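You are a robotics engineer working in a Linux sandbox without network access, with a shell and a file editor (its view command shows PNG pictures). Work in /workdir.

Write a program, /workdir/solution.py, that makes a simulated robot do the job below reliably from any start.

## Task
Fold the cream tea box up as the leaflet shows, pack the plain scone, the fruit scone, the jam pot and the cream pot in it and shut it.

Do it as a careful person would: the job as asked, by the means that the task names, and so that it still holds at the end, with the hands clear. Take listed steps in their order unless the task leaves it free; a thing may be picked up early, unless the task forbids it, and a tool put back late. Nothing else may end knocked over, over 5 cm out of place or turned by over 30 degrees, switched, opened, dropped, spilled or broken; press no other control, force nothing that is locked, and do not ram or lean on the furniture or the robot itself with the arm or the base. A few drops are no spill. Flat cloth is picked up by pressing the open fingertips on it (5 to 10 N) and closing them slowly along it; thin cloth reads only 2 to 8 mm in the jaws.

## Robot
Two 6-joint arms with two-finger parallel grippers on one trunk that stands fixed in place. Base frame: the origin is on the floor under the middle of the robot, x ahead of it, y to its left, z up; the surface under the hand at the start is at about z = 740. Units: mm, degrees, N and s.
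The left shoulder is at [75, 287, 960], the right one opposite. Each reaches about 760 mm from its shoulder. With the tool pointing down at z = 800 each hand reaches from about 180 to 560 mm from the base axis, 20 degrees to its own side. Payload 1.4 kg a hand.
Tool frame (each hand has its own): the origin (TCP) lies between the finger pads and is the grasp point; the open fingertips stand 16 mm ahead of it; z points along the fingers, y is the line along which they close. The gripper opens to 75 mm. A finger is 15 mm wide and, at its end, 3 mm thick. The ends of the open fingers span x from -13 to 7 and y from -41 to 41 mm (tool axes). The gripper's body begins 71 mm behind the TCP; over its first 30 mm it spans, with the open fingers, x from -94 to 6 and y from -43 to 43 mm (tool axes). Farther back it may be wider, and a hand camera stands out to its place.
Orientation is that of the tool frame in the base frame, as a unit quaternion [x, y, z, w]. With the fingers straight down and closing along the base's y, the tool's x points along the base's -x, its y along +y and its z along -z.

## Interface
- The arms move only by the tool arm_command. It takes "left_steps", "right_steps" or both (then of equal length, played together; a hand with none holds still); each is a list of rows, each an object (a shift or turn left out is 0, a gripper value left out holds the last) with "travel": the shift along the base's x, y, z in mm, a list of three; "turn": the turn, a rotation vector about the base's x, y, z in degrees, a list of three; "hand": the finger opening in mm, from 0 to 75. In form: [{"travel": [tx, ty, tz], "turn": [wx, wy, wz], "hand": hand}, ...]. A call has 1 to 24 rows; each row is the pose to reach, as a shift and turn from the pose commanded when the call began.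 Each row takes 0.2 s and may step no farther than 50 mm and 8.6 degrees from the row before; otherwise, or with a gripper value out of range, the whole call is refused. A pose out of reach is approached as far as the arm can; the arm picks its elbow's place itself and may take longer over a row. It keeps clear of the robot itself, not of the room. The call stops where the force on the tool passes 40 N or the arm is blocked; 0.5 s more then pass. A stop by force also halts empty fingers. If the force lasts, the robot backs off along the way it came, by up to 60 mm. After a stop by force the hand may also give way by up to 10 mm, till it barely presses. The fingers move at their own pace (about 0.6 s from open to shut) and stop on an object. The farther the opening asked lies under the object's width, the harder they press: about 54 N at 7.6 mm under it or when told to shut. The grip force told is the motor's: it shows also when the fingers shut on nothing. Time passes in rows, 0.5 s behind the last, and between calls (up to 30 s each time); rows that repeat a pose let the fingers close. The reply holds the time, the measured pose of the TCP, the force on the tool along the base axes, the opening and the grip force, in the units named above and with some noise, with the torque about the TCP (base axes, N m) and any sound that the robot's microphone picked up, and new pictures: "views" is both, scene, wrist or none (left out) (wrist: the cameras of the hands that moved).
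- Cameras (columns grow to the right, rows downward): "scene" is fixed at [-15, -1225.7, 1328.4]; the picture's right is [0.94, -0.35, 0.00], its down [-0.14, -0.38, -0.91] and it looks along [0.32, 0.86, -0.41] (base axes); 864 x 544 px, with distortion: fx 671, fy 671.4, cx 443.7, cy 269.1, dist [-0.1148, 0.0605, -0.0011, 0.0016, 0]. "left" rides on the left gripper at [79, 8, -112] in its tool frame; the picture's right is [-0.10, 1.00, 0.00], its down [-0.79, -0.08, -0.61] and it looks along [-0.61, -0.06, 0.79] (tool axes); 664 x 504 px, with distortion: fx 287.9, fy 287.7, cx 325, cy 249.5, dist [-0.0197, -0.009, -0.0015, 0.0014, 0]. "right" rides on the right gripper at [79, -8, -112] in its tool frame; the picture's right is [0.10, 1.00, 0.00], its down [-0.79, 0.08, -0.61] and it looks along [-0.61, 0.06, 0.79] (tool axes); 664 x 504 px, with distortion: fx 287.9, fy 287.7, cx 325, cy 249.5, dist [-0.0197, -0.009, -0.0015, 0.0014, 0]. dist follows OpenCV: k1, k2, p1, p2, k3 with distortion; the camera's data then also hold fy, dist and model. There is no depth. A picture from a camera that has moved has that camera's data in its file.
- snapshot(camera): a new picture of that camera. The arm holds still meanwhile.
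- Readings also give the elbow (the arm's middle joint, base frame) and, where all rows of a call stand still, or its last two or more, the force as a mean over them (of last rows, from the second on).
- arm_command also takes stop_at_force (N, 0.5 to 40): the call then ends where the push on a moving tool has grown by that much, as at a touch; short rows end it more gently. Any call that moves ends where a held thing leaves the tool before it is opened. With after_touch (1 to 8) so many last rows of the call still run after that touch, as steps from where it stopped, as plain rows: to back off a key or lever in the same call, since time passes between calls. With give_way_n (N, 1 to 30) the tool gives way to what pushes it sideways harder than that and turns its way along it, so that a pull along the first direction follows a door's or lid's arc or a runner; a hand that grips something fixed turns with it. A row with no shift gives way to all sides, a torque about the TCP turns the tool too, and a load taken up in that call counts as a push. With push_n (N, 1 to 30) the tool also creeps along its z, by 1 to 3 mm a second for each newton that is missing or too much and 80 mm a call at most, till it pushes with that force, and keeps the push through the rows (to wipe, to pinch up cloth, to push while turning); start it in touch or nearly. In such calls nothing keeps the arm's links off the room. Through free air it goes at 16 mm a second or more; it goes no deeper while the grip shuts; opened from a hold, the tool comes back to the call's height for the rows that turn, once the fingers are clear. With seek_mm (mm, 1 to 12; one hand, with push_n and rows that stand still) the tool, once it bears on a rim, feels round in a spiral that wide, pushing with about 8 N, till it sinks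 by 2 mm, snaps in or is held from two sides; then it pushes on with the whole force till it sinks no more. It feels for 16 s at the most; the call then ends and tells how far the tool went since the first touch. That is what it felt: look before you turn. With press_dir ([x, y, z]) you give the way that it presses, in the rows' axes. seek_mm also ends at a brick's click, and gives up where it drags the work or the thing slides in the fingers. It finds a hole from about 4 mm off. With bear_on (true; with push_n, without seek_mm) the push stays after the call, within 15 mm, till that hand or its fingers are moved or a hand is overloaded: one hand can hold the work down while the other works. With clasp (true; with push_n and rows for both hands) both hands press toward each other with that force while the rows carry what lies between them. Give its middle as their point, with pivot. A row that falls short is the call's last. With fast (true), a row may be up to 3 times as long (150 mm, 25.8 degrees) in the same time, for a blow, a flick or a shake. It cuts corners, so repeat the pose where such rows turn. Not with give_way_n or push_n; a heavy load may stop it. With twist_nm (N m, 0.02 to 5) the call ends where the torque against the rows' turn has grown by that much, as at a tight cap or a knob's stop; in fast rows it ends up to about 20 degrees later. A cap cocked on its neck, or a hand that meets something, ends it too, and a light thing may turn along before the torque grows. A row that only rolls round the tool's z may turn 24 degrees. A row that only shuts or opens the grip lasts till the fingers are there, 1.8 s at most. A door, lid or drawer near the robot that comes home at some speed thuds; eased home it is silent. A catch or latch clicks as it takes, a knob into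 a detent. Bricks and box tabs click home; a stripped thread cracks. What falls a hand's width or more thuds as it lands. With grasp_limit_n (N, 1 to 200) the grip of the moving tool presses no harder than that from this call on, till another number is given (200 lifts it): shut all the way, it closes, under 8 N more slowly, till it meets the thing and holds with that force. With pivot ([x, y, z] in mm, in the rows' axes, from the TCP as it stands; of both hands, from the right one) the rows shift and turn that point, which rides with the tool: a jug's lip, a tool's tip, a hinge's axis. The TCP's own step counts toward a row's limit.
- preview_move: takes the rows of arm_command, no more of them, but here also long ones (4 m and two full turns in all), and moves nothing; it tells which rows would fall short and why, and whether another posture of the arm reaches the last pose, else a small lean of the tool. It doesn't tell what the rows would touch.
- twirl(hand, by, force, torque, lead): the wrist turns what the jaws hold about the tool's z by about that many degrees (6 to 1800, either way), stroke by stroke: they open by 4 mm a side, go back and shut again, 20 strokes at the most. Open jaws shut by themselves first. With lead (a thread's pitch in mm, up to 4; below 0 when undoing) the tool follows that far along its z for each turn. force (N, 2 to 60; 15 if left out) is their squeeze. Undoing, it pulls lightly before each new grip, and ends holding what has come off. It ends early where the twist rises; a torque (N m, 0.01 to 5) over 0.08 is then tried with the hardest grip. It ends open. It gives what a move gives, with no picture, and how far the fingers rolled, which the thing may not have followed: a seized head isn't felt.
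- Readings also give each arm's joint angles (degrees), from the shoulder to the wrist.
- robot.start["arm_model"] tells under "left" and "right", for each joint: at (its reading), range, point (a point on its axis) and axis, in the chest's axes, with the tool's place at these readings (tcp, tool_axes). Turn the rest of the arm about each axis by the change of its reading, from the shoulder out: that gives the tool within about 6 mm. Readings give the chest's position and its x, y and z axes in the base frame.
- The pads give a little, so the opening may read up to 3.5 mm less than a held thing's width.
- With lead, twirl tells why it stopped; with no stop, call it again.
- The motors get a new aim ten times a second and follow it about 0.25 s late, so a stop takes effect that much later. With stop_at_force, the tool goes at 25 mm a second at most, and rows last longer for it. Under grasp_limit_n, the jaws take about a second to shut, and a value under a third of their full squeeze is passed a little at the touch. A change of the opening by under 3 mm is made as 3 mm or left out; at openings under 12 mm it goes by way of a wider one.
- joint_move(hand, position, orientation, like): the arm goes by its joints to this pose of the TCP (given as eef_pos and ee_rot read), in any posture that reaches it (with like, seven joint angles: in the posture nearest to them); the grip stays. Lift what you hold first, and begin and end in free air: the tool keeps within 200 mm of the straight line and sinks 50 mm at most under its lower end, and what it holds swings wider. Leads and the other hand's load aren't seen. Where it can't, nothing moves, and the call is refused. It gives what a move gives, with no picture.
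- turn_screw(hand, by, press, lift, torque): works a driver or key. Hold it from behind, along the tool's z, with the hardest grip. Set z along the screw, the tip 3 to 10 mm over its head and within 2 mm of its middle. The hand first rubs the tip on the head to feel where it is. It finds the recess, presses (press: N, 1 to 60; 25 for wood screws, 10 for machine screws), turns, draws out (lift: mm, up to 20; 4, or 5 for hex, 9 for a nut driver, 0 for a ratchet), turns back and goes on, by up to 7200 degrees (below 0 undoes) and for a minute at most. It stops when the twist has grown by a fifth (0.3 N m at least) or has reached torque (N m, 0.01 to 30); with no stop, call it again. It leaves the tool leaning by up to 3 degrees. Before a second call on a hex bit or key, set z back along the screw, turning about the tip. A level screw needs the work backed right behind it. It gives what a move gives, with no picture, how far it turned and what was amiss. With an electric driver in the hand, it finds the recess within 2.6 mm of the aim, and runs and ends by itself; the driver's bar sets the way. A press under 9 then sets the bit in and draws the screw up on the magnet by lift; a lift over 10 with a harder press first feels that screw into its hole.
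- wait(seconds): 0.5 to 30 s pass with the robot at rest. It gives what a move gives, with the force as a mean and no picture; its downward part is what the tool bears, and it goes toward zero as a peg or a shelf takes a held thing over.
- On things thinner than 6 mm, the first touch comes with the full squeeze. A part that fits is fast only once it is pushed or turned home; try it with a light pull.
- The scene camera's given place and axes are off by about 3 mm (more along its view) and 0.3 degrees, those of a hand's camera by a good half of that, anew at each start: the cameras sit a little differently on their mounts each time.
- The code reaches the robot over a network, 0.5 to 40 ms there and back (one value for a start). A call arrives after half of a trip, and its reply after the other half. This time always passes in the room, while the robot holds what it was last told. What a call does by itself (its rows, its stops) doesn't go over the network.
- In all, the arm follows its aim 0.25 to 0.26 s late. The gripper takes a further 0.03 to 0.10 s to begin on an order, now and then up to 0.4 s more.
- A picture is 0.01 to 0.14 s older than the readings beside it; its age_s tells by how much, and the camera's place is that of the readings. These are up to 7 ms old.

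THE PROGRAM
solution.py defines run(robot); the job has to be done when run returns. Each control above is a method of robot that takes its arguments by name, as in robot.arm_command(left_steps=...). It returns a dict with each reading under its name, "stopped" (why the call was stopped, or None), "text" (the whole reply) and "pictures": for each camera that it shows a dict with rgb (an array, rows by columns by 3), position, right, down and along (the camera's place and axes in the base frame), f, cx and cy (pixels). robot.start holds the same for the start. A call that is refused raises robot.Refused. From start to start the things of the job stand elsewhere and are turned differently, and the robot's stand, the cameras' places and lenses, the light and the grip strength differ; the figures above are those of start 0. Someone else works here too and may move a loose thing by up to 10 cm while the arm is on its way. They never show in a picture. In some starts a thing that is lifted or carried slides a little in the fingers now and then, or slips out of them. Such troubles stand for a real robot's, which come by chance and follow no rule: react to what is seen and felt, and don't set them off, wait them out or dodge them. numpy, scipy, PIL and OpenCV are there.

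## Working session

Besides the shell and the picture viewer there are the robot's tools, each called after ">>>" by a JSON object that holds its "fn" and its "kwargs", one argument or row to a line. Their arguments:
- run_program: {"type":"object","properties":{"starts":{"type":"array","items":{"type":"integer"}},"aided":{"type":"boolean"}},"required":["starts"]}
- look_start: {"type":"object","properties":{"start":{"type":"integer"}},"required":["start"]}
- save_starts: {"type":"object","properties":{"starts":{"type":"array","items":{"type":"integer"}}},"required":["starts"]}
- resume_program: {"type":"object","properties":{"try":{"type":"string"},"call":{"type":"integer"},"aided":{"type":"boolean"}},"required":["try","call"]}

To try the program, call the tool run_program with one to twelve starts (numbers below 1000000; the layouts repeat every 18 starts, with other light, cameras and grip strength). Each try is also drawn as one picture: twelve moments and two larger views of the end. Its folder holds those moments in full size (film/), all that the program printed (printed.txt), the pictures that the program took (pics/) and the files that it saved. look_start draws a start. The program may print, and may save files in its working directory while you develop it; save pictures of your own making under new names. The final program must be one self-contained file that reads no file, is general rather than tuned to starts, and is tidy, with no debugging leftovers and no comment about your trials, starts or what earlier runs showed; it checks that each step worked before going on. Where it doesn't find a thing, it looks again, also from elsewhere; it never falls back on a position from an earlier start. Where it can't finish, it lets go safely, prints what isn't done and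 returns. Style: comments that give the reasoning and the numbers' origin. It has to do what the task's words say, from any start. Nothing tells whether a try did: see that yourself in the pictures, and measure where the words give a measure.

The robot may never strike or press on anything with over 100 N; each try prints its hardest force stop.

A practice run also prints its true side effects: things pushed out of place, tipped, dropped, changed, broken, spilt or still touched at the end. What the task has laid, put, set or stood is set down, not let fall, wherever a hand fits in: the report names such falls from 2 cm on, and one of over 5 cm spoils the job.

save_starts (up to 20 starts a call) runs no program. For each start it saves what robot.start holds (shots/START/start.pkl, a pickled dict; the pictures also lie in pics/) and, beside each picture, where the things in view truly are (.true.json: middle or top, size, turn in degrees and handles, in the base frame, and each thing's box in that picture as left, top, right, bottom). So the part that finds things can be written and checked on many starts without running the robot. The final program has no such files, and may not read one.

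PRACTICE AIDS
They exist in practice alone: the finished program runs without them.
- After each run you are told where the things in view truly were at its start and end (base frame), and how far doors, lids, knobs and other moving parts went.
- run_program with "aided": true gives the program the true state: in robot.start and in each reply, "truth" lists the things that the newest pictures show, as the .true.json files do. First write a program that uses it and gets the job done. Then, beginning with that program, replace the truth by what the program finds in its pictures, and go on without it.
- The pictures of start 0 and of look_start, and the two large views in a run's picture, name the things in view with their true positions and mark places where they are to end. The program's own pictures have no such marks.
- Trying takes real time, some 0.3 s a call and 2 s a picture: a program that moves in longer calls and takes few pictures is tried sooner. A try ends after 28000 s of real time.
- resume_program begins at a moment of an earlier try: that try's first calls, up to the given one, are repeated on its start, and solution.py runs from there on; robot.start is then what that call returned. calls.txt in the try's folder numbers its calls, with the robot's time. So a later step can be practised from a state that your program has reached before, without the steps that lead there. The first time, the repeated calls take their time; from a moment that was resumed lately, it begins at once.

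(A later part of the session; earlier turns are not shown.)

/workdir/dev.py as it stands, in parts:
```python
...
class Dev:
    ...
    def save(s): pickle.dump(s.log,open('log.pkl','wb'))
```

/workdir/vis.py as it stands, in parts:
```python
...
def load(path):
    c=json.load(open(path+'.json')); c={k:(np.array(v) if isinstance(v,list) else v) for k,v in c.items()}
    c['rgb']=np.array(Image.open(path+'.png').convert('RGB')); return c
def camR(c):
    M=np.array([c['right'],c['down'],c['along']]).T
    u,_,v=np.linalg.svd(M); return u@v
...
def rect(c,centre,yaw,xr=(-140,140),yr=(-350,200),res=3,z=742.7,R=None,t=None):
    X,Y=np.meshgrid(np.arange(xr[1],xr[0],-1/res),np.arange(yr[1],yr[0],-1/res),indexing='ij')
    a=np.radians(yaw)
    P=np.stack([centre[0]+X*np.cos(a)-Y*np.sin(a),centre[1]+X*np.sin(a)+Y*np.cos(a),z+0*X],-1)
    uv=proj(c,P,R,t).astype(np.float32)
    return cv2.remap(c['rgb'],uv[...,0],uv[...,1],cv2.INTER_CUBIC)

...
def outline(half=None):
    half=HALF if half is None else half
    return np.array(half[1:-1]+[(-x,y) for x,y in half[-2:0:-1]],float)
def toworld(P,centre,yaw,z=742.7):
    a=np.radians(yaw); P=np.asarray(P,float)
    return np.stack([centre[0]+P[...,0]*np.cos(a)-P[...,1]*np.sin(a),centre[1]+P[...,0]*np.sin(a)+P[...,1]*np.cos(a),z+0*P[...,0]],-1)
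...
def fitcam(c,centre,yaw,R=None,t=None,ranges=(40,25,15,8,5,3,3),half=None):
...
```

View /tmp/b.png

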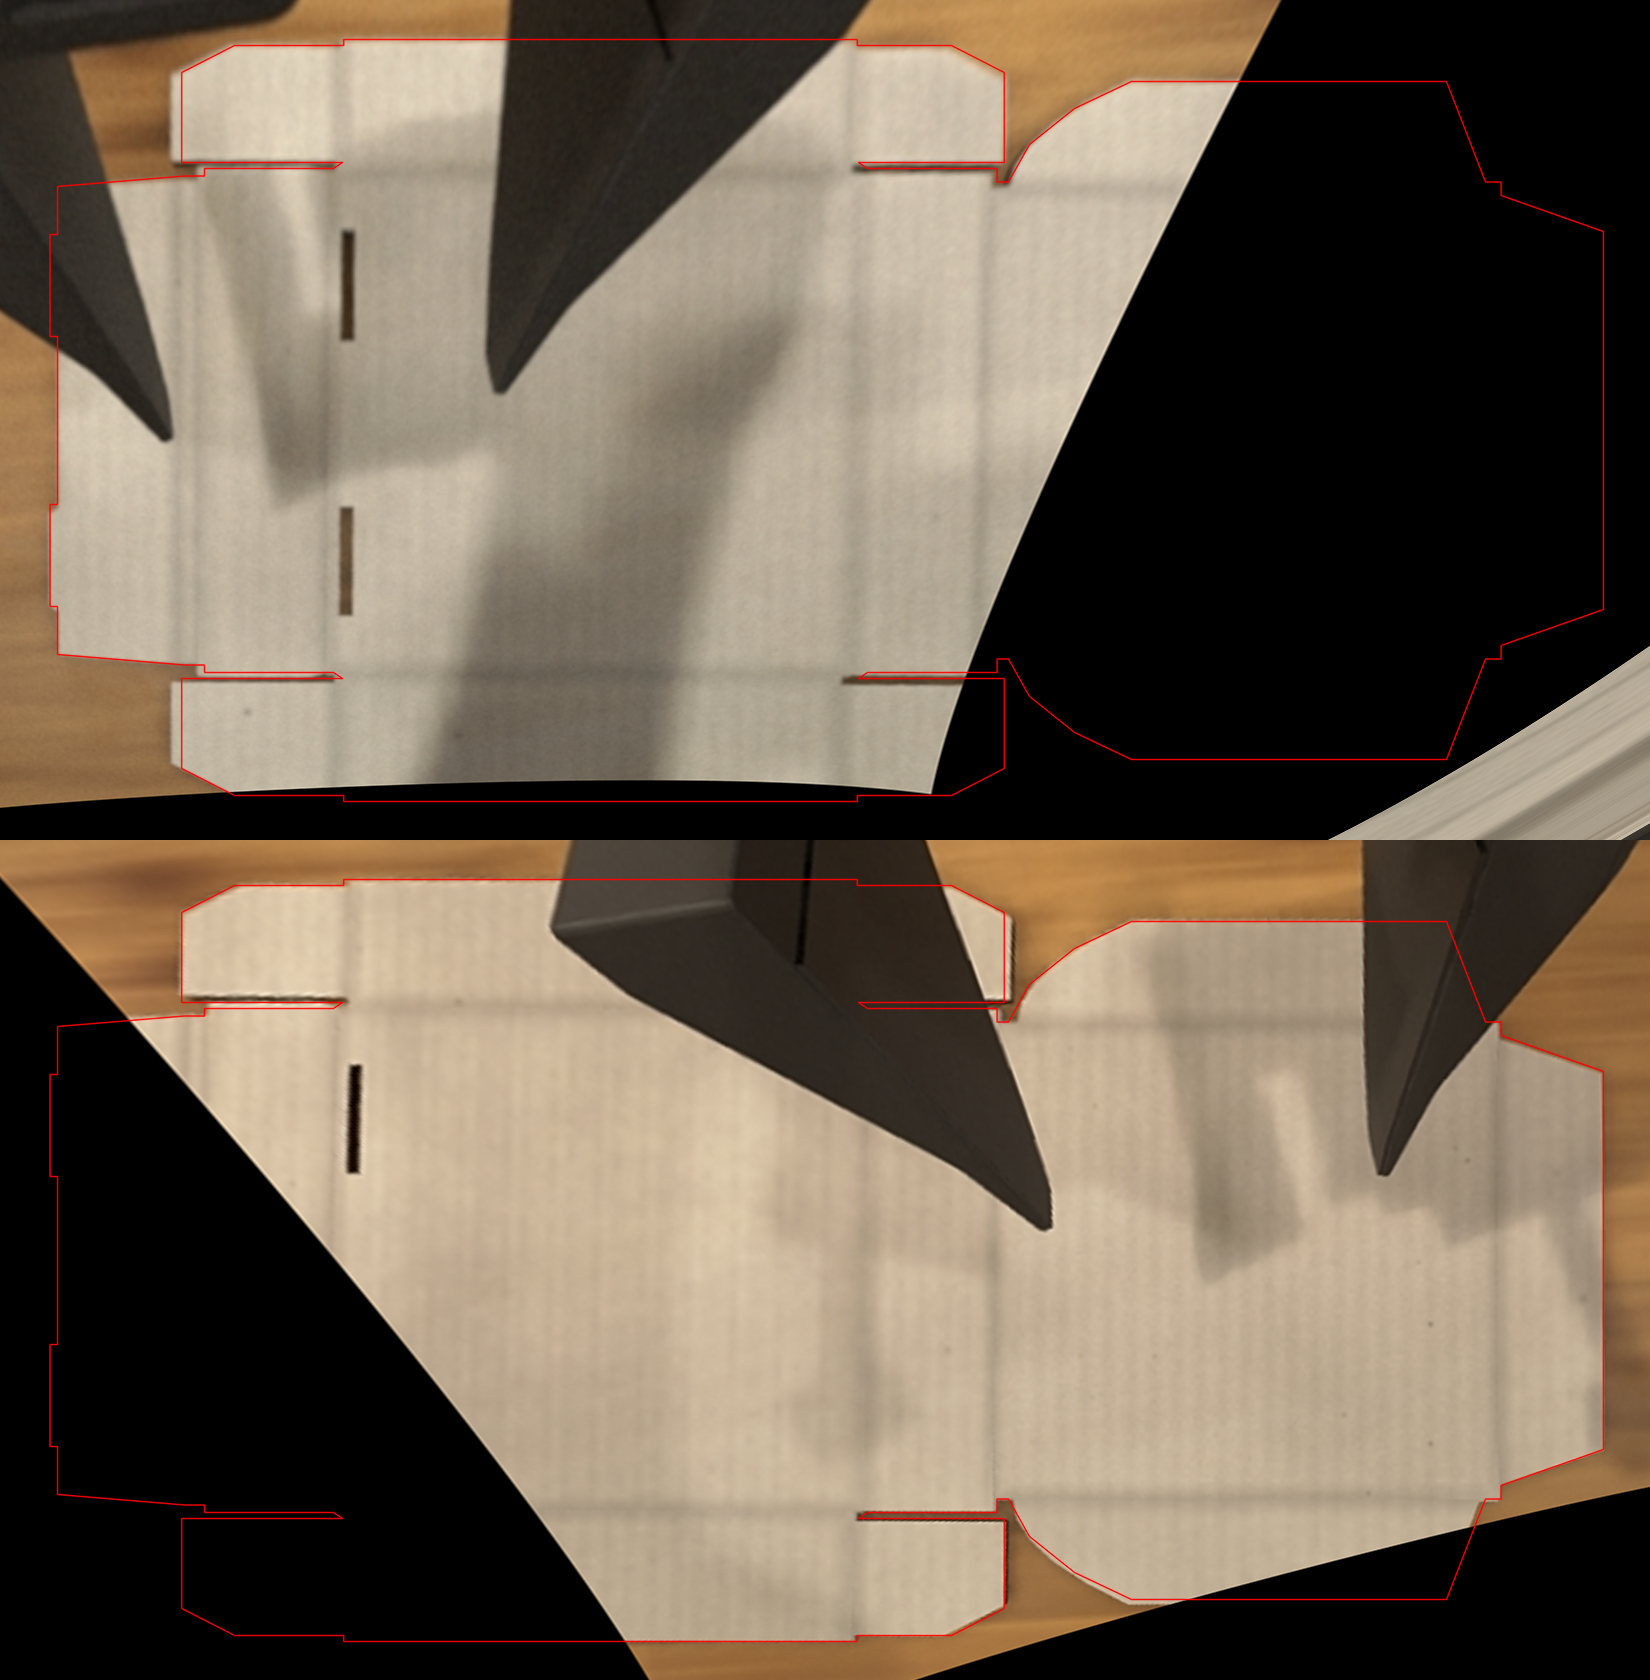

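```bash
cd /workdir; cat > kin.py <<'E'
import numpy as np
from scipy.spatial.transform import Rotation as Rot
J=[0,1,3,4,5,6]
def rod(a,t):
    K=np.array([[0,-a[2],a[1]],[a[2],0,-a[0]],[-a[1],a[0],0]])
    return np.eye(3)+np.sin(t)*K+(1-np.cos(t))*K@K
class Kin:
    def __init__(s,start,side):
        m=start['arm_model'][side]; c=np.array(start['chest position'])
        s.at=np.array(m['at'])[J]; s.rng=np.array(m['range'])[J]; s.pt=np.array(m['point'])[J]+c
        s.ax=np.array(m['axis'])[J]; s.ax/=np.linalg.norm(s.ax,axis=1)[:,None]
        s.tcp=np.array(m['tcp'])+c; u,_,v=np.linalg.svd(np.array(m['tool_axes']).T); s.R=u@v
    def fk(s,q,full=False):
        R=np.eye(3);t=np.zeros(3);P=[];A=[]
        for i in range(6):
            P.append(R@s.pt[i]+t);A.append(R@s.ax[i])
            r=rod(s.ax[i],np.radians(q[i]-s.at[i])); t=t+R@(s.pt[i]-r@s.pt[i]); R=R@r
        p=R@s.tcp+t
        return (p,R@s.R,np.array(P),np.array(A)) if full else (p,R@s.R)
    def ik(s,p,R,q=None):
        q=s.at.copy() if q is None else np.array(q,float)
        for it in range(60):
            pp,RR,P,A=s.fk(q,True)
            e=np.r_[p-pp,200*Rot.from_matrix(R@RR.T).as_rotvec()]
            if np.abs(e).max()<0.02: break
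            Jm=np.r_[np.cross(A,pp-P).T,200*A.T]
            dq=np.degrees(np.linalg.solve(Jm.T@Jm+25*np.eye(6),Jm.T@e)); dq*=min(1,20/np.abs(dq).max())
            q=q+dq
        return q,np.linalg.norm(e),min((q-s.rng[:,0]).min(),(s.rng[:,1]-q).min())
E
cat > solution.py <<'E'
import os,sys
def run(robot):
    sys.path.insert(0,'/workdir')
    import numpy as np
    from dev import Dev,DOWN,rx,ry,rz
    from kin import Kin
    d=Dev(robot); rng=np.random.default_rng(1)
    b=[t for t in robot.start['truth'] if t['name']=='cream tea box'][0]['centre']
    for h,o,sg in (('left','right',1),('right','left',-1)):
        k=Kin(robot.start,h)
        d.go({o:([300,-sg*380,930],DOWN),h:([330,sg*100,930],DOWN)})
        n=0
        while n<22:
            p=np.array([b[0]+rng.uniform(-110,50),b[1]+sg*rng.uniform(-100,150)-60,rng.uniform(810,880)])
            R=rx(rng.uniform(-35,35))@ry(rng.uniform(-15,30))@rz(rng.uniform(-90,90))@DOWN
            q,e,m=k.ik(p,R)
            if e>1 or m<6 or q[2]<20: continue
            d.go({h:(p,R)},views='both' if n%3==0 else 'wrist'); n+=1
    d.save()
E
```

```text
(no output)
```

>>> {"fn": "run_program", "kwargs": {
  "starts": [0,1],
  "aided": true
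}}

```text
start 0: the program ran to its end; ended at 116 s after 46 calls; force stops 0; side effects: none; picture: runs/003_start0/film.png
truly, at the start (base frame, mm): cream tea box middle [443.0, 8.0, 741.0], turned 176.0 degrees; plain scone middle [447.0, 347.0, 760.0], turned 157.0 degrees; cream tea box inside top [442.0, 6.0, 743.0], turned 176.0 degrees; fruit scone middle [530.0, 312.0, 760.0], turned -163.0 degrees; jam pot middle [465.0, -460.0, 760.0], turned 110.0 degrees; cream pot middle [380.0, -490.0, 759.0], turned 110.0 degrees; cream tea box right back ear middle [330.0, -95.0, 741.0], turned to 0.0 degrees (shut 90.0, open 0.0); cream tea box right lid wing middle [333.0, -205.0, 741.0], turned to 0.0 degrees (shut 90.0, open 0.0); cream tea box right front ear middle [344.0, 127.0, 741.0], turned to -0.0 degrees (shut 90.0, open 0.0); cream tea box right side middle [337.0, 15.0, 741.0], turned to 0.0 degrees (shut 90.0, open 0.0); cream tea box lid middle [429.0, -208.0, 741.0], turned to 0.0 degrees (shut 90.0, open 0.0); cream tea box back wall middle [436.0, -103.0, 741.0], turned to -0.0 degrees (shut 90.0, open 0.0); cream tea box front wall middle [450.0, 118.0, 741.0], turned to -0.0 degrees (shut 90.0, open 0.0); cream tea box wall top middle [451.0, 143.0, 741.0], turned to 0.0 degrees (shut 90.0, open 0.0); cream tea box lid flap middle [423.0, -309.0, 741.0], turned to 0.0 degrees (shut 90.0, open 0.0); cream tea box inner wall middle [453.0, 168.0, 741.0], turned to 0.0 degrees (shut 90.0, open 0.0)
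truly, at the end (base frame, mm): cream tea box middle [443.0, 8.0, 741.0], turned 176.0 degrees; plain scone middle [447.0, 347.0, 760.0], turned 157.0 degrees; cream tea box inside top [442.0, 6.0, 743.0], turned 176.0 degrees; jam pot middle [465.0, -460.0, 760.0], turned 110.0 degrees; cream pot middle [380.0, -490.0, 759.0], turned 110.0 degrees; cream tea box right lid wing middle [333.0, -205.0, 741.0], turned to 0.0 degrees (shut 90.0, open 0.0); cream tea box lid middle [429.0, -208.0, 741.0], turned to 0.0 degrees (shut 90.0, open 0.0); cream tea box right back ear middle [330.0, -95.0, 741.0], turned to 0.0 degrees (shut 90.0, open 0.0); cream tea box back wall middle [436.0, -103.0, 741.0], turned to -0.0 degrees (shut 90.0, open 0.0); cream tea box lid flap middle [423.0, -309.0, 741.0], turned to 0.0 degrees (shut 90.0, open 0.0); cream tea box left lid wing middle [525.0, -217.0, 741.0], turned to 0.0 degrees (shut 90.0, open 0.0); cream tea box left back ear middle [541.0, -109.0, 741.0], turned to 0.0 degrees (shut 90.0, open 0.0); cream tea box right side middle [337.0, 15.0, 741.0], turned to 0.0 degrees (shut 90.0, open 0.0); scone tray middle [488.0, 329.0, 745.0], turned -113.0 degrees; cream tea box inner wall middle [453.0, 168.0, 741.0], turned to 0.0 degrees (shut 90.0, open 0.0); cream tea box right front ear middle [344.0, 127.0, 741.0], turned to -0.0 degrees (shut 90.0, open 0.0)
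truly, parts that move: cream tea box right back ear turns from 90 (shut) to 0 (open) degrees: 0 at the start, 0 to 0 on the way, 0 at the end; cream tea box right lid wing turns from 90 (shut) to 0 (open) degrees: 0 at the start, 0 to 0 on the way, 0 at the end; cream tea box right front ear turns from 90 (shut) to 0 (open) degrees: -0 at the start, -0 to -0 on the way, -0 at the end; cream tea box right side turns from 90 (shut) to 0 (open) degrees: 0 at the start, 0 to 0 on the way, 0 at the end; cream tea box lid turns from 90 (shut) to 0 (open) degrees: 0 at the start, 0 to 0 on the way, 0 at the end; cream tea box back wall turns from 90 (shut) to 0 (open) degrees: -0 at the start, -0 to -0 on the way, -0 at the end; cream tea box front wall turns from 90 (shut) to 0 (open) degrees: -0 at the start, -0 to -0 on the way, -0 at the end; cream tea box wall top turns from 90 (shut) to 0 (open) degrees: 0 at the start, 0 to 0 on the way, 0 at the end

start 1: the program ran to its end; ended at 120 s after 46 calls; force stops 0; side effects: none; picture: runs/003_start1/film.png
truly, at the start (base frame, mm): cream tea box middle [393.0, 63.0, 741.0], turned 176.0 degrees; plain scone middle [462.0, 432.0, 760.0], turned 13.0 degrees; cream tea box inside top [393.0, 61.0, 743.0], turned 176.0 degrees; fruit scone middle [375.0, 412.0, 760.0], turned 53.0 degrees; jam pot middle [516.0, -422.0, 760.0], turned 15.0 degrees; cream pot middle [492.0, -335.0, 759.0], turned 15.0 degrees; cream tea box front wall middle [401.0, 173.0, 741.0], turned to -0.0 degrees (shut 90.0, open 0.0); cream tea box wall top middle [403.0, 198.0, 741.0], turned to 0.0 degrees (shut 90.0, open 0.0); cream tea box right front ear middle [296.0, 183.0, 741.0], turned to -0.0 degrees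 (shut 90.0, open 0.0); cream tea box inner wall middle [405.0, 223.0, 741.0], turned to 0.0 degrees (shut 90.0, open 0.0); cream tea box right side middle [288.0, 71.0, 741.0], turned to 0.0 degrees (shut 90.0, open 0.0); cream tea box right lid wing middle [281.0, -149.0, 741.0], turned to 0.0 degrees (shut 90.0, open 0.0); cream tea box lid middle [377.0, -153.0, 741.0], turned to 0.0 degrees (shut 90.0, open 0.0); cream tea box right back ear middle [280.0, -39.0, 741.0], turned to 0.0 degrees (shut 90.0, open 0.0); cream tea box left front ear middle [507.0, 168.0, 741.0], turned to -0.0 degrees (shut 90.0, open 0.0); cream tea box back wall middle [385.0, -48.0, 741.0], turned to -0.0 degrees (shut 90.0, open 0.0)
truly, at the end (base frame, mm): cream tea box middle [393.0, 63.0, 741.0], turned 176.0 degrees; plain scone middle [462.0, 432.0, 760.0], turned 13.0 degrees; cream tea box inside top [393.0, 61.0, 743.0], turned 176.0 degrees; fruit scone middle [375.0, 412.0, 760.0], turned 53.0 degrees; jam pot middle [516.0, -422.0, 760.0], turned 15.0 degrees; cream pot middle [492.0, -335.0, 759.0], turned 15.0 degrees; cream tea box right back ear middle [280.0, -39.0, 741.0], turned to 0.0 degrees (shut 90.0, open 0.0); cream tea box right side middle [288.0, 71.0, 741.0], turned to 0.0 degrees (shut 90.0, open 0.0); cream tea box back wall middle [385.0, -48.0, 741.0], turned to -0.0 degrees (shut 90.0, open 0.0); cream tea box right lid wing middle [281.0, -149.0, 741.0], turned to 0.0 degrees (shut 90.0, open 0.0); cream tea box right front ear middle [296.0, 183.0, 741.0], turned to -0.0 degrees (shut 90.0, open 0.0); cream tea box lid middle [377.0, -153.0, 741.0], turned to 0.0 degrees (shut 90.0, open 0.0); cream tea box front wall middle [401.0, 173.0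, 741.0], turned to -0.0 degrees (shut 90.0, open 0.0); cream tea box left back ear middle [490.0, -55.0, 741.0], turned to 0.0 degrees (shut 90.0, open 0.0); cream tea box left side middle [499.0, 55.0, 741.0], turned to 0.0 degrees (shut 90.0, open 0.0); scone tray middle [419.0, 422.0, 745.0], turned 103.0 degrees
truly, parts that move: cream tea box front wall turns from 90 (shut) to 0 (open) degrees: -0 at the start, -0 to -0 on the way, -0 at the end; cream tea box wall top turns from 90 (shut) to 0 (open) degrees: 0 at the start, 0 to 0 on the way, 0 at the end; cream tea box right front ear turns from 90 (shut) to 0 (open) degrees: -0 at the start, -0 to -0 on the way, -0 at the end; cream tea box inner wall turns from 90 (shut) to 0 (open) degrees: 0 at the start, 0 to 0 on the way, 0 at the end; cream tea box right side turns from 90 (shut) to 0 (open) degrees: 0 at the start, 0 to 0 on the way, 0 at the end; cream tea box right lid wing turns from 90 (shut) to 0 (open) degrees: 0 at the start, 0 to 0 on the way, 0 at the end; cream tea box lid turns from 90 (shut) to 0 (open) degrees: 0 at the start, 0 to 0 on the way, 0 at the end; cream tea box right back ear turns from 90 (shut) to 0 (open) degrees: 0 at the start, 0 to 0 on the way, 0 at the end
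```

```bash
cd /workdir; sed -i 's/^HALF=.*/HALF=[(0,178.4),(28,178.4),(28,181.2),(62,181.2),(62,178.4),(78,178.4),(81.5,138.7),(81.5,132),(84,132),(84,89),(86,86),(86,139.8),(116,139.8),(125,122),(125,85.6),(127,85.6),(127,-85.6),(125,-85.6),(125,-117),(116,-134.6),(86,-134.6),(86,-86),(84,-89),(84,-132.2),(79.5,-132.2),(79.5,-136),(92,-143),(104,-158),(113,-177),(113,-282),(79.5,-295),(79.5,-300.2),(75,-300.2),(63,-334.3),(0,-334.3)]/' vis.py
cat > /tmp/t.py <<'E'
import sys,pickle; sys.path.insert(0,'/workdir')
from vis import *
ims=[];out={}
for run,cen,yaw in (('003_start0',(443,8),-3.6),('003_start1',(393,63),-4.0)):
  log=pickle.load(open(f'/workdir/runs/{run}/log.pkl','rb'))
  for i,l in enumerate(log):
    for h in('left','right'):
      c=l['reply']['pictures'].get(h) if l['reply'].get('pictures') else None
      if c is None: continue
      R,t,a,b,m=fitcam(c,cen,yaw)
      good=a>70 and a>0.8*b
      print(run,i,h,np.round(np.degrees(Rot.from_matrix(R@camR(c).T).as_rotvec()),1),np.round(t-c['position'],1),a,b,round(m,2),good)
      if good:
        out[run,i,h]=(R,t,a)
        im=rect(c,cen,yaw,R=R,t=t,res=3).astype(np.float32)
        bad=cv2.dilate(cv2.morphologyEx((im.max(2)<70).astype(np.uint8),cv2.MORPH_OPEN,np.ones((25,25))),np.ones((15,15)))>0
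        X,Y=np.meshgrid(np.arange(140,-140,-1/3),np.arange(200,-350,-1/3),indexing='ij')
        Wp=toworld(np.stack([X,Y],-1),cen,yaw)
        bad|=np.linalg.norm(Wp[...,:2]-t[:2],axis=-1)>0.9*(t[2]-742)
        im=im[...,2]; im[bad]=np.nan; ims.append(im.astype(np.float16))
pickle.dump(out,open('/tmp/fits.pkl','wb'))
m=np.nan_to_num(np.nanmean(np.array(ims),0,dtype=np.float32))
np.save('/tmp/mean.npy',m)
im=np.repeat(np.clip(m*1.4,0,255).astype(np.uint8)[...,None],3,2).copy()
o=outline(); pts=np.c_[(200-o[:,1])*3,(140-o[:,0])*3]
cv2.polylines(im,[(pts*16).astype(np.int32)],True,(255,0,0),1,cv2.LINE_AA,4)
Image.fromarray(im).save('/tmp/a.png')
E
python3 /tmp/t.py 2>/dev/null | head -50
```

```text
003_start0 1 left [-1.5 -0.9  4.9] [-7.4 -7.5 -3.4] 213 231 0.13 True
003_start0 2 left [-1.1  0.5  4.4] [ 4.3 -0.8  2.3] 126 131 0.09 True
003_start0 3 left [0.8 1.2 4.2] [ 3.  -4.  -0.2] 152 200 0.29 False
003_start0 4 left [-1.7 -2.5  4.9] [ 4.5 -7.  -2.1] 135 135 0.09 True
003_start0 5 left [1.  2.1 3.8] [ 5.2 -1.4 -3.5] 131 165 0.27 False
003_start0 6 left [-0.8  2.2  3.5] [-2.9 -1.  -0.4] 115 129 0.2 True
003_start0 7 left [-1.6  1.3  3. ] [-1.2  4.6  3.3] 98 111 0.26 True
003_start0 8 left [-0.1 -0.4  5.1] [-8.1 -7.2 -1.8] 208 233 0.23 True
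003_start0 9 left [-0.6  0.1  4.9] [-3.5 -9.3 -1.7] 180 209 0.33 True
003_start0 10 left [-0.8 -0.4  5.1] [-16.8  -0.8  -8. ] 153 177 0.28 True
003_start0 11 left [-1.  -0.8  5. ] [-13.   -4.2  -3.9] 155 182 0.34 True
003_start0 12 left [-1.   1.   4.5] [-5.9  8.3 -3.7] 180 221 0.26 True
003_start0 13 left [-2.  -0.   4.1] [-8.4  8.6 -2.6] 127 146 0.36 True
003_start0 14 left [-1.8 -2.3  4.7] [-10.5   4.8  -3.3] 167 188 0.18 True
003_start0 15 left [-2.3  0.8  4.4] [-0.9  6.5 -1.3] 110 134 0.39 True
003_start0 16 left [-2.3  0.8  4.4] [-1.1  6.4 -1.2] 109 124 0.31 True
003_start0 17 left [-3.8 -3.7  3.4] [-6.8  9.2  1.6] 85 86 0.13 True
003_start0 18 left [-2.  -4.3  3.4] [-11.5   4.9  -3.6] 80 87 0.15 True
003_start0 19 left [-2.4 -2.1  4.5] [-9.2  7.5 -2.4] 215 238 0.24 True
003_start0 20 left [-4.3 -0.   2.9] [-2.7  7.5 -0.9] 254 271 0.31 True
003_start0 21 left [-0.9 -3.1  4.6] [-13.2   2.   -3.5] 182 196 0.28 True
003_start0 22 left [-1.1 -3.3  4.7] [-12.4   4.1  -3.4] 180 188 0.24 True
003_start0 24 right [-1.8 -0.4  5.1] [10.  -0.3 -4.3] 136 147 0.33 True
003_start0 25 right [ 0.9 -2.1  4.6] [ 8.5  5.8 -4.2] 226 240 0.28 True
003_start0 26 right [-2.  -0.   5.2] [-6.2 -2.2 -7.9] 105 131 0.15 True
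003_start0 27 right [-1.4 -1.3  4.5] [ 1.6  3.1 -6.4] 159 186 0.14 True
003_start0 28 right [ 1.3 -0.5  5.2] [-3.4 -3.5 -1.7] 121 143 0.33 True
003_start0 29 right [-1.9 -0.4  4.8] [ 2.2 -3.6 -4.5] 156 182 0.17 True
003_start0 30 right [-1.9  2.   5.4] [1.7 5.4 2.7] 74 86 0.2 True
003_start0 31 right [-0.7  0.9  5.1] [ 5.2 -7.4 -0.7] 184 213 0.32 True
003_start0 32 right [1.6 0.9 5. ] [17.3  0.8 -6.4] 96 111 0.14 True
003_start0 33 right [-1.8 -0.4  5.2] [11.   2.4 -2.5] 116 120 0.09 True
003_start0 34 right [ 0.7 -2.1  5.2] [-7.9  1.2 -5.9] 118 127 0.32 True
003_start0 35 right [-1.5  1.5  5.1] [2.4 4.  1.9] 96 104 0.13 True
003_start0 36 right [-0.1 -1.2  5.1] [ 2.6 -2.7 -2.8] 110 132 0.27 True
003_start0 37 right [-0.5  0.4  5.4] [ 4.8 -9.4 -4.4] 185 217 0.33 True
003_start0 38 right [-0.5  0.7  5.3] [-2.8  3.7 -4.2] 94 117 0.21 True
003_start0 39 right [-1.8 -0.8  4.3] [13.4  1.4 -3.2] 252 278 0.35 True
003_start0 40 right [-1.2  0.8  5.1] [ 0.3 -1.4 -3.2] 121 145 0.16 True
003_start0 41 right [-0.6  1.   5.6] [ 0.2 -6.  -2.8] 126 152 0.33 True
003_start0 42 right [-2.5 -2.1  4.1] [ -5.4   0.4 -12.4] 174 204 0.13 True
003_start0 43 right [ 2.2 -2.1  6.3] [-20.6 -11.8  -3.3] 91 121 0.25 False
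003_start0 44 right [-2.6  2.4  4.8] [ 1.7 -3.9  0.5] 162 176 0.19 True
003_start0 45 right [ 9.6 -2.3  3.8] [  1.6 -42.8 -17.9] 78 93 0.44 True
003_start1 1 left [-2.  -1.4  4.1] [-3.2 -3.  -8.7] 151 161 0.15 True
003_start1 2 left [-1.2  1.1  2.5] [ 1.4  2.1 -2. ] 152 179 0.28 True
003_start1 3 left [-2.   0.4  3.1] [-4.7 -4.  -2.9] 212 236 0.16 True
003_start1 4 left [-2.2  0.9  2.6] [4.4 5.3 3.6] 122 123 0.08 True
003_start1 5 left [-1.   0.8  2.9] [2.9 1.2 0.2] 168 211 0.26 False
003_start1 6 left [-1.3 -0.8  3.4] [-1.   0.9 -3.3] 156 170 0.14 True
```

```bash
cd /workdir; python3 /tmp/t.py >/tmp/o.txt 2>&1; tail -3 /tmp/o.txt
```

```text
003_start1 43 right [ 1.1 -1.2  2. ] [-3.  -5.1 -4.4] 140 150 0.15 True
003_start1 44 right [ 3.3 -0.8  1.4] [ -1.4 -11.1  -0.5] 95 113 0.29 True
003_start1 45 right [1.9 1.7 1.9] [2.8 3.2 7.9] 84 90 0.07 True
```

View /tmp/a.png

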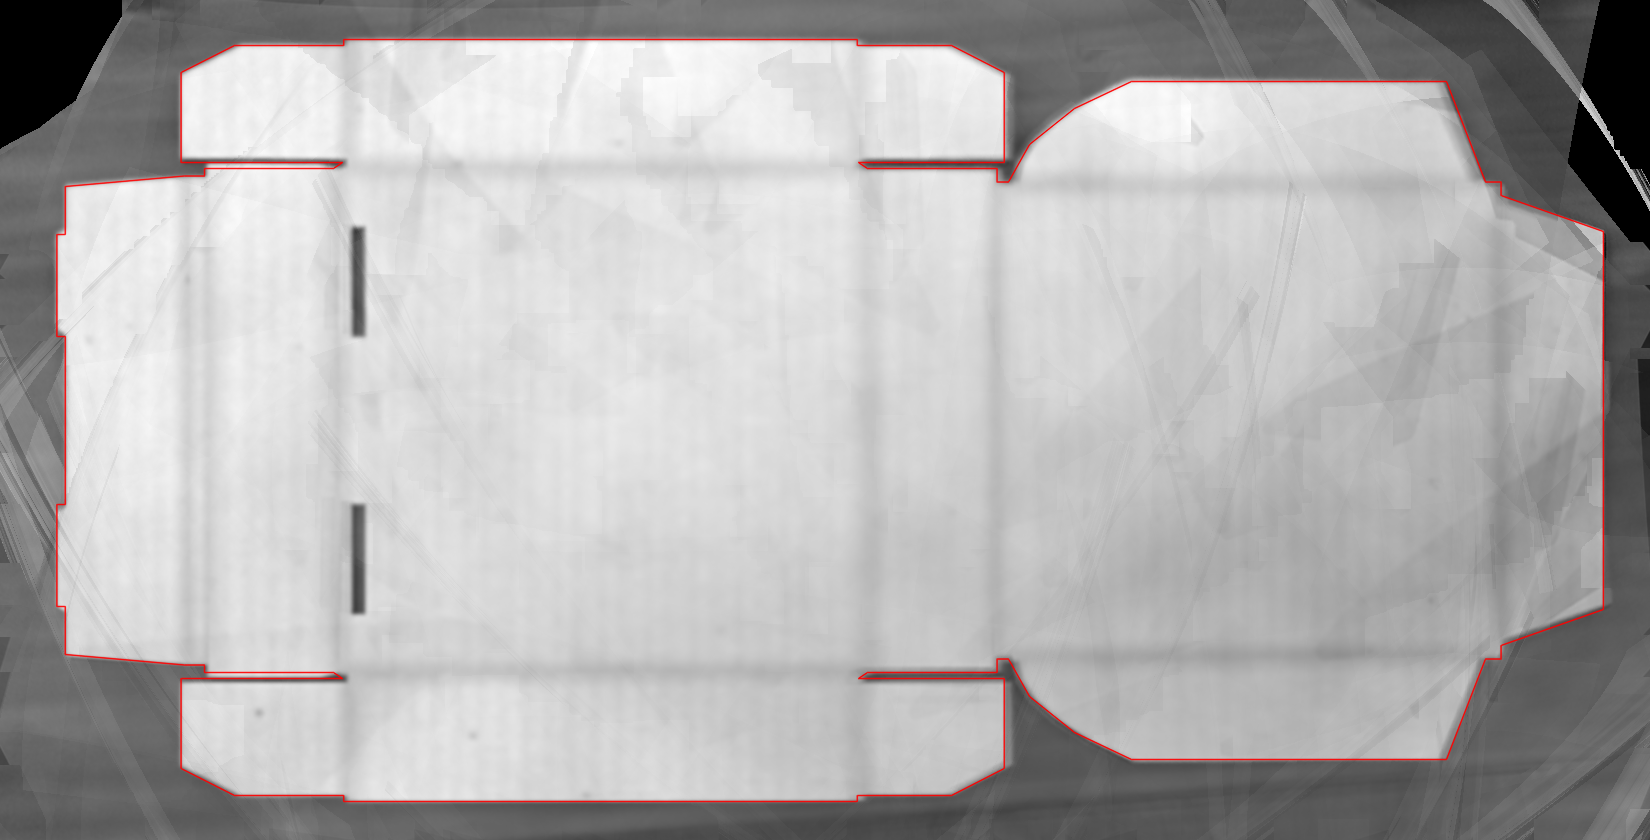

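```bash
cd /workdir; sed -i 's/^HALF=.*/HALF=[(0,178.4),(29,178.4),(29,181.2),(63,181.2),(63,178.4),(78,178.4),(81.5,138.7),(81.5,132),(85.2,132),(85.2,89),(86,86),(86.4,139.8),(116,139.8),(125,122),(125,85.6),(127,85.6),(127,-85.6),(125,-85.6),(125,-118),(116,-135.6),(86.4,-135.6),(86,-86),(84,-89),(84,-132.2),(79.5,-132.2),(80,-136.5),(92,-143.5),(104,-158),(113,-177),(113,-282.5),(79.5,-295),(79.5,-300.2),(75,-300.2),(63,-334.3),(0,-334.3)]/' vis.py
python3 /tmp/t.py >/tmp/o.txt 2>&1
cat > /tmp/t2.py <<'E'
import sys,pickle; sys.path.insert(0,'/workdir')
from vis import *
from kin import *
np.set_printoptions(suppress=True,linewidth=200,precision=1)
F=pickle.load(open('/tmp/fits.pkl','rb'))
for run,s in (('003_start0',0),('003_start1',1)):
  st=pickle.load(open(f'/workdir/shots/{s}/start.pkl','rb'))
  log=pickle.load(open(f'/workdir/runs/{run}/log.pkl','rb'))
  for h in('left','right'):
    k=Kin(st,h); prev=None
    print(run,h)
    for i,l in enumerate(log):
      r=l['reply']; q=np.array(r[h+'_joint angles'])[J]
      if (run,i,h) in F and F[run,i,h][2]>120:
        R,t,a=F[run,i,h]; c=r['pictures'][h]
        p=np.array(r[h+'_eef_pos']); Rt=Rot.from_quat(r[h+'_ee_rot']).as_matrix()
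        pf,Rf=k.fk(q)
        dR=R@camR(c).T; pt=t+dR@(p-c['position'])
        q2,e,m=k.ik(pt+(pf-p),dR@Rf,q)
        print(i,q,'dq',q2-q,np.sign(q-prev).astype(int),'dtcp',pt-p,'fkerr',round(np.linalg.norm(pf-p),1),'cmd',p-l['cp'][h])
      prev=q
E
python3 /tmp/t2.py
```

```text
003_start0 left
1 [37.  37.6 87.5 46.  92.8 19.6] dq [ 0.1 -1.5  2.7 -2.5  0.1  5.1] [ 1  1 -1 -1  1 -1] dtcp [-2.9 -2.7 -0.7] fkerr 0.6 cmd [-0.6  1.6  1.4]
2 [ 24.2  41.5  83.2  41.8  79.2 111.1] dq [ 0.3 -1.2  2.3 -1.9 -0.1  4.9] [-1  1 -1 -1 -1  1] dtcp [-0.2 -1.1  1.1] fkerr 0.3 cmd [-0.3  0.8  0.4]
4 [ 41.6  36.1  84.4  68.1 109.   96.5] dq [ 0.4 -1.4  2.7 -2.5 -0.3  5.5] [ 1 -1 -1  1  1  1] dtcp [ 0.  -4.  -2.4] fkerr 0.5 cmd [-0.1  0.5 -0.2]
8 [28.9 53.8 54.3 71.9 79.2  4.8] dq [-0.1 -2.3  4.4 -3.5  0.2  5.2] [-1 -1  1  1  1 -1] dtcp [-2.2 -1.8 -1.3] fkerr 1.0 cmd [ 1.6 -1.  -1.1]
9 [46.7 50.9 67.2 51.4 81.5 61.1] dq [ 0.6 -1.5  3.4 -3.   0.7  5.5] [ 1 -1  1 -1  1  1] dtcp [-2.8 -4.2 -1.9] fkerr 0.9 cmd [0.1 1.5 0.8]
10 [ 43.5  72.9  25.8  76.1  93.1 -22.5] dq [ 0.3 -6.2 13.8 -8.2  0.3  5.4] [-1  1 -1  1  1 -1] dtcp [-9.5  1.2 -6.8] fkerr 0.2 cmd [ 0.8 -1.6  2.8]
11 [ 42.6  75.7  19.9  80.4  92.8 -16.6] dq [ 0.1 -2.7  5.6 -3.5 -0.1  5.1] [-1  1 -1  1 -1  1] dtcp [-3.8 -3.6 -1.5] fkerr 0.6 cmd [  9.1 -44.6 -27.8]
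12 [  37.3   23.6  111.9   34.2   73.7 -117.6] dq [ 0.3 -0.6  1.2 -1.9 -0.4  5.1] [-1 -1  1 -1 -1 -1] dtcp [-2.5  0.3 -1. ] fkerr 0.6 cmd [ 10.2 -47.4 -31. ]
13 [ 48.6  40.1 100.3  24.8  92.8 -91.6] dq [ 0.1 -0.7  1.4 -1.9 -0.2  4.5] [ 1  1 -1 -1  1  1] dtcp [-3.1  1.  -0. ] fkerr 0.7 cmd [  8.9 -45.3 -29.8]
14 [ 53.5  49.1  78.4  64.8 106.6 -61.8] dq [ 0.1 -0.3  1.  -2.  -0.2  5.1] [ 1  1 -1  1  1  1] dtcp [-2.9 -1.5 -3.5] fkerr 0.5 cmd [ 10.7 -45.7 -29.4]
19 [ 48.6  48.9  75.2  58.2 114.7 -88. ] dq [ 0.2 -0.3  1.1 -1.7 -0.2  5.2] [-1 -1  1 -1 -1 -1] dtcp [-3.2  0.1 -2.7] fkerr 0.4 cmd [-50.9  75.5 -28.8]
20 [  62.4   36.9  118.5   -2.8  134.  -117.5] dq [ 0.4  0.1 -0.4  0.2 -0.2  5.4] [ 1 -1  1 -1  1 -1] dtcp [-2.3 -0.3 -0.4] fkerr 0.2 cmd [ -5.2 123.2 -19.8]
21 [ 47.8  61.2  53.4  87.8 103.7 -54.7] dq [ 0.3 -0.7  2.  -2.7 -0.2  5.3] [-1  1 -1  1 -1  1] dtcp [-4.1 -2.8 -4.9] fkerr 0.3 cmd [ -0.1  69.4 -26.6]
22 [ 48.8  61.8  53.7  88.  104.9 -55.3] dq [-0.  -1.   2.3 -3.  -0.3  5.2] [ 1  1  1  1  1 -1] dtcp [-3.2 -1.1 -4.9] fkerr 0.3 cmd [ 14.9 101.8  -3.8]
003_start0 right
24 [ 41.4  26.3 104.4  45.5  99.9 -42.7] dq [-0.   0.8  0.6 -1.2  1.  -5.3] [ 1  1  1 -1  1 -1] dtcp [ 5.6 -3.  -5.3] fkerr 0.2 cmd [ -8.3 -75.   -0.1]
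25 [  3.2  50.9  68.6  83.4  60.  -95.3] dq [ 0.7 -0.   0.7 -0.5  0.8 -4.5] [-1  1 -1  1 -1 -1] dtcp [ 0.9  2.5 -4.1] fkerr 0.3 cmd [ -8.8 -73.3   0.5]
27 [ 0.1 37.3 99.5 46.9 56.2 34.3] dq [ 1.6  1.8 -2.4  1.1  1.5 -3.4] [-1  1 -1  1 -1 -1] dtcp [ 1.4  4.4 -6.5] fkerr 0.5 cmd [ -7.2 -74.6  -0.3]
28 [21.5 34.3 91.7 71.8 67.7 95.5] dq [-0.1  1.2 -0.5 -0.3  1.1 -5.7] [ 1 -1 -1  1  1  1] dtcp [-1.1 -3.9 -5.7] fkerr 0.7 cmd [ -8.  -74.3   0.6]
29 [16.6 39.9 84.2 50.6 76.7 15. ] dq [ 0.9  1.4 -1.6  1.2  1.6 -4.1] [-1  1 -1 -1  1 -1] dtcp [-0.1 -0.8 -5.2] fkerr 0.3 cmd [ -8.1 -75.   -0.4]
31 [ -4.4  24.4 116.7  39.4  72.4  20.9] dq [ 0.7  2.5 -3.3  2.8  0.9 -4.6] [-1 -1  1 -1 -1 -1] dtcp [ 2.3 -2.1 -2.6] fkerr 0.5 cmd [ -8.6 -76.   -0.6]
34 [ 3.9 41.7 91.  73.2 61.5 56.1] dq [ 1.5  1.7 -2.4  1.2  1.4 -3.9] [-1  1 -1  1 -1  1] dtcp [-0.9  3.3 -3.7] fkerr 0.5 cmd [ -9.1 -75.7  -1. ]
39 [ -5.    8.9 121.4  37.   55.4 -55.7] dq [ 1.6  2.1 -1.5  0.4  1.1 -3.6] [-1 -1  1 -1 -1 -1] dtcp [ 5.3  4.2 -6.1] fkerr 0.5 cmd [ -7.1 -75.   -0.5]
40 [  1.3  21.6 116.6  42.7  80.4  52.6] dq [ 1.2  2.2 -2.3  1.3  1.3 -4. ] [ 1  1 -1  1  1  1] dtcp [ 1.4  0.4 -4.3] fkerr 0.5 cmd [ -7.7 -73.8  -0. ]
42 [ 24.8  21.1 118.8  21.2  64.1  91.2] dq [ 0.5  1.7 -1.3  0.8  1.8 -4.9] [-1 -1  1 -1 -1  1] dtcp [ -0.9  -1.1 -10.3] fkerr 0.5 cmd [ -8.1 -75.4   0.4]
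44 [ 24.2   6.3 123.1  39.1 100.2  74.6] dq [-0.   2.9 -3.5  2.7  0.6 -5.1] [ 1 -1  1 -1  1 -1] dtcp [ 2.9 -2.2 -1.4] fkerr 0.4 cmd [ -8.3 -77.1   0.4]
003_start1 left
1 [ 36.6  49.7  77.9  71.6 115.3  27.3] dq [-0.7 -0.9  2.5 -2.7 -1.8  3.2] [ 1  1 -1  1  1 -1] dtcp [-3.2 -1.2 -8.2] fkerr 0.3 cmd [-1.7 -0.   1.4]
2 [25.3 63.1 49.1 73.1 53.1 24.4] dq [-0.8 -1.2  3.3 -2.9 -1.5  2.2] [-1  1 -1  1 -1 -1] dtcp [ 1.8  0.9 -0.7] fkerr 0.9 cmd [-0.6  0.1  1.8]
3 [ 34.9  23.5 110.1  37.4  92.4  18. ] dq [-0.3 -0.7  1.6 -1.6 -1.4  3. ] [ 1 -1  1 -1  1 -1] dtcp [-3.5 -2.9 -2. ] fkerr 0.5 cmd [-0.4  0.2  0.9]
4 [ 19.9  28.4 105.2  33.6  78.3 106.8] dq [-0.8 -0.6  1.4 -1.3 -1.9  2.3] [-1  1 -1 -1 -1  1] dtcp [0.3 1.5 1.5] fkerr 0.3 cmd [-0.3  0.  -0.7]
6 [39.  54.1 52.2 80.5 85.3 84.7] dq [-0.2 -3.1  6.6 -4.9 -1.   3.1] [ 1  1 -1  1  1 -1] dtcp [-1.6 -0.4 -3.7] fkerr 0.4 cmd [-1.5  1.6  0.8]
7 [ 40.7  21.1 107.5  60.  109.3  95.5] dq [-0.7 -0.3  1.  -1.3 -2.1  3.1] [ 1 -1  1 -1  1  1] dtcp [ 0.  -3.  -3.2] fkerr 0.3 cmd [-1.5 -0.7 -0.8]
9 [ 20.5  54.1  58.   81.4  67.3 -36.7] dq [-0.6 -1.8  3.6 -3.3 -1.4  3.2] [-1  1 -1  1  1 -1] dtcp [-1.3 -0.9 -1.5] fkerr 0.3 cmd [-0.8  0.4 -0.8]
10 [40.2 61.1 39.5 65.1 70.8  9.4] dq [-0.9 -0.2  1.9 -1.6 -2.2  1.6] [ 1  1 -1 -1  1  1] dtcp [ 0.5  0.9 -4.3] fkerr 0.6 cmd [-0.3  0.   1.4]
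12 [41.6 49.6 73.1 78.2 91.5 31.5] dq [-0.7 -0.3  1.6 -2.  -1.8  3. ] [ 1  1 -1  1  1  1] dtcp [-0.8 -3.5 -5.3] fkerr 0.3 cmd [1.2 0.  1.3]
13 [ 30.5  52.8  54.   75.5  75.8 -25. ] dq [-0.4 -1.1  2.5 -2.3 -1.3  3. ] [-1  1 -1 -1 -1 -1] dtcp [-2.1 -1.9 -1.9] fkerr 0.5 cmd [-0.7 -0.2  1.2]
15 [25.5 35.8 86.  59.  79.2  1.4] dq [-0.5 -0.9  1.8 -1.7 -1.3  3.2] [-1 -1  1  1  1 -1] dtcp [-2.1 -2.4 -0.8] fkerr 0.4 cmd [ 0.7 -0.1 -1.1]
17 [ 42.9  47.   75.9  52.5  93.2 -23.2] dq [-0.  -1.1  3.1 -2.6 -1.   3.6] [-1  1 -1  1  1 -1] dtcp [-7.  -0.7 -5.1] fkerr 0.6 cmd [-0.1 -0.9  0.1]
18 [ 39.8  54.3  66.1  78.2  98.3 -20.5] dq [-0.4 -0.1  0.9 -1.4 -1.8  3.2] [-1  1 -1  1  1  1] dtcp [-3.8 -3.3 -5.5] fkerr 0.6 cmd [-1.4  0.   0.2]
20 [22.7 28.4 99.6 61.1 75.8 -0.7] dq [-0.6 -0.9  1.6 -2.  -1.4  3.2] [-1  1 -1  1 -1 -1] dtcp [-0.5 -3.4 -1.2] fkerr 0.7 cmd [ 1.  -0.6 -0.3]
21 [ 31.2  33.5 100.8  45.1  85.7  27. ] dq [-0.4 -0.6  1.5 -1.6 -1.4  2.9] [ 1  1  1 -1  1  1] dtcp [-2.1 -3.  -1. ] fkerr 0.8 cmd [-1.2 -0.7  1.8]
003_start1 right
24 [ 22.4  20.2 115.   45.5  69.2   1. ] dq [-0.  -0.6  1.2 -1.9 -0.9 -2.2] [-1 -1  1 -1 -1 -1] dtcp [ 1.3  1.3 -1.8] fkerr 0.7 cmd [ 0.2 -0.6 -0.5]
25 [ 61.2  38.7  80.5  52.6  94.5 -20.1] dq [ 0.1 -0.1  1.5 -1.7 -0.7 -2. ] [ 1  1 -1  1  1 -1] dtcp [-1.7  0.7 -5.6] fkerr 0.3 cmd [-1.  -0.4 -0.3]
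28 [ 44.9  30.  106.4  36.4  87.4  87.4] dq [-0.3 -0.5  1.7 -2.  -0.9 -2.6] [-1 -1  1 -1  1  1] dtcp [-2.7 -2.4 -2.4] fkerr 0.2 cmd [-0.5  0.5 -0.6]
30 [ 30.7  51.8  70.8  65.4  61.6 -49.8] dq [-0.   0.9 -0.8 -0.5 -1.  -2.5] [-1 -1  1 -1  1 -1] dtcp [ 4.   4.2 -4.1] fkerr 0.6 cmd [-1.4  0.3 -0.2]
32 [ 14.2  18.9 123.4  21.3  76.1  78.1] dq [-1.1  2.2 -3.4  2.8 -2.7 -3. ] [-1 -1  1 -1 -1  1] dtcp [5.  0.5 2.3] fkerr 0.5 cmd [ 0.2  0.4 -0.6]
33 [40.5 39.5 82.2 61.5 87.1 27.2] dq [-0.1 -0.8  2.2 -2.5 -1.  -2.1] [ 1  1 -1  1  1 -1] dtcp [-0.8 -0.  -3.7] fkerr 0.1 cmd [-0.3  0.2  0.5]
34 [34.  54.9 63.4 56.5 56.3 16.2] dq [-0.1 -1.2  2.7 -2.5 -0.7 -2.2] [-1  1 -1 -1 -1 -1] dtcp [-0.9 -1.7 -2.5] fkerr 0.2 cmd [-0.9 -0.2  1.9]
36 [41.5 45.6 68.9 44.6 78.  22.1] dq [-0.1 -0.6  2.1 -2.  -0.9 -2.7] [-1 -1 -1 -1 -1  1] dtcp [-1.  -1.6 -3.9] fkerr 0.6 cmd [-0.2 -1.3 -1.4]
37 [47.4 50.4 64.5 68.4 84.  39.5] dq [-0.3 -1.2  3.3 -3.3 -0.8 -2.2] [ 1  1 -1  1  1  1] dtcp [ 0.1 -1.9 -5. ] fkerr 0.2 cmd [-1.2  0.4  0.8]
38 [ 19.   27.4 116.9  34.5  60.2  52.4] dq [-0.2 -0.7  1.7 -2.4 -1.  -2.1] [-1 -1  1 -1 -1  1] dtcp [-1.4 -0.4 -0.9] fkerr 0.5 cmd [-0.2 -0.8 -0.7]
39 [44.6 34.9 90.9 49.2 81.8 13.4] dq [ 0.2 -0.5  2.1 -2.8 -0.6 -1.8] [ 1  1 -1  1  1 -1] dtcp [-1.2  1.2 -5.3] fkerr 0.5 cmd [0.5 0.4 0.9]
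40 [ 58.1  42.   78.5  58.5 100.8 -26.1] dq [ 0.3  0.2  1.3 -2.  -0.4 -1.6] [ 1  1 -1  1  1 -1] dtcp [-1.4  2.6 -7.3] fkerr 0.6 cmd [-0.1  0.5  0.8]
42 [ 20.5  31.3 110.5  28.5  56.8  58.4] dq [ 0.  -1.   1.9 -2.6 -0.7 -2. ] [-1 -1  1 -1  1  1] dtcp [-2.3 -0.1  0. ] fkerr 0.4 cmd [ 0.1 -0.5 -0.7]
43 [34.2 42.7 79.3 48.7 78.6 33. ] dq [ 0.2 -1.2  2.7 -2.7 -0.5 -1.7] [ 1  1 -1  1  1 -1] dtcp [-2.6  0.2 -1.9] fkerr 0.7 cmd [0.2 0.4 0.4]
```

```bash
cd /workdir; python3 - <<'E'
import pickle
log=pickle.load(open('/workdir/runs/003_start0/log.pkl','rb'))
for i in (11,15,17,23):
    t=log[i]['reply']['text']; print(i,[l for l in t.split('\n') if not l.startswith(('left_','right_','chest','clock'))], [k for k in log[i]['reply'] if not k.startswith(('left_','right_'))])
E
cat > solution.py <<'E'
import os,sys
def run(robot):
    sys.path.insert(0,'/workdir')
    import numpy as np
    from dev import Dev,DOWN,rx,ry,rz
    d=Dev(robot)
    # left camera looks toward -y at the right gripper
    RL=rx(-45)@rz(-90)@DOWN
    d.go({'left':([330,130,900],DOWN),'right':([330,-130,900],DOWN)})
    d.go({'left':([330,60,900],RL),'right':([330,-70,880],DOWN)},views='both')
    d.go({'left':([330,60,900],RL),'right':([330,-70,880],DOWN)},hand={'right':0},hold=3,views='both')
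    d.go({'left':([330,60,900],RL),'right':([330,-70,880],rz(90)@DOWN)},views='both')
    d.go({'left':([330,60,900],RL),'right':([330,-70,880],rz(90)@DOWN)},hand={'right':75},hold=3,views='both')
    print(robot.preview_move(left_steps=[{'travel':[400,0,0]},{'travel':[0,-300,0]}]))
    d.save()
E
```

```text
11 ["left hand out of reach, approached as far as the arm can: row 2 (row 2: the arm can't take that pose from this posture; short by 2.0 mm and 7.0 degrees)", "left joints allow a turn about the tool's z of: [100.0, -40.0]"] ['stopped', 'text', 'clock', 'left hand out of reach, approached as far as the arm can', "left joints allow a turn about the tool's z of", 'chest position', 'chest axes', 'truth', 'pictures']
15 ['left hand out of reach, approached as far as the arm can: row 9 (row 9: joint 6 at its end (1 is at the shoulder); short by 5.0 mm and 6.0 degrees)', "left joints allow a turn about the tool's z of: [0.0, -240.0]"] ['stopped', 'text', 'clock', 'left hand out of reach, approached as far as the arm can', "left joints allow a turn about the tool's z of", 'chest position', 'chest axes', 'truth', 'pictures']
17 ["left joints allow a turn about the tool's z of: [30.0, -210.0]"] ['stopped', 'text', 'clock', "left joints allow a turn about the tool's z of", 'chest position', 'chest axes', 'truth', 'pictures']
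23 ['left hand out of reach, approached as far as the arm can: row 11 (row 11: joint 6 at its end (1 is at the shoulder); short by 26.0 mm and 2.0 degrees)', "left joints allow a turn about the tool's z of: [0.0, -250.0]", "right joints allow a turn about the tool's z of: [100.0, -150.0]"] ['stopped', 'text', 'clock', 'left hand out of reach, approached as far as the arm can', "left joints allow a turn about the tool's z of", "right joints allow a turn about the tool's z of", 'chest position', 'chest axes', 'truth', 'pictures']
```

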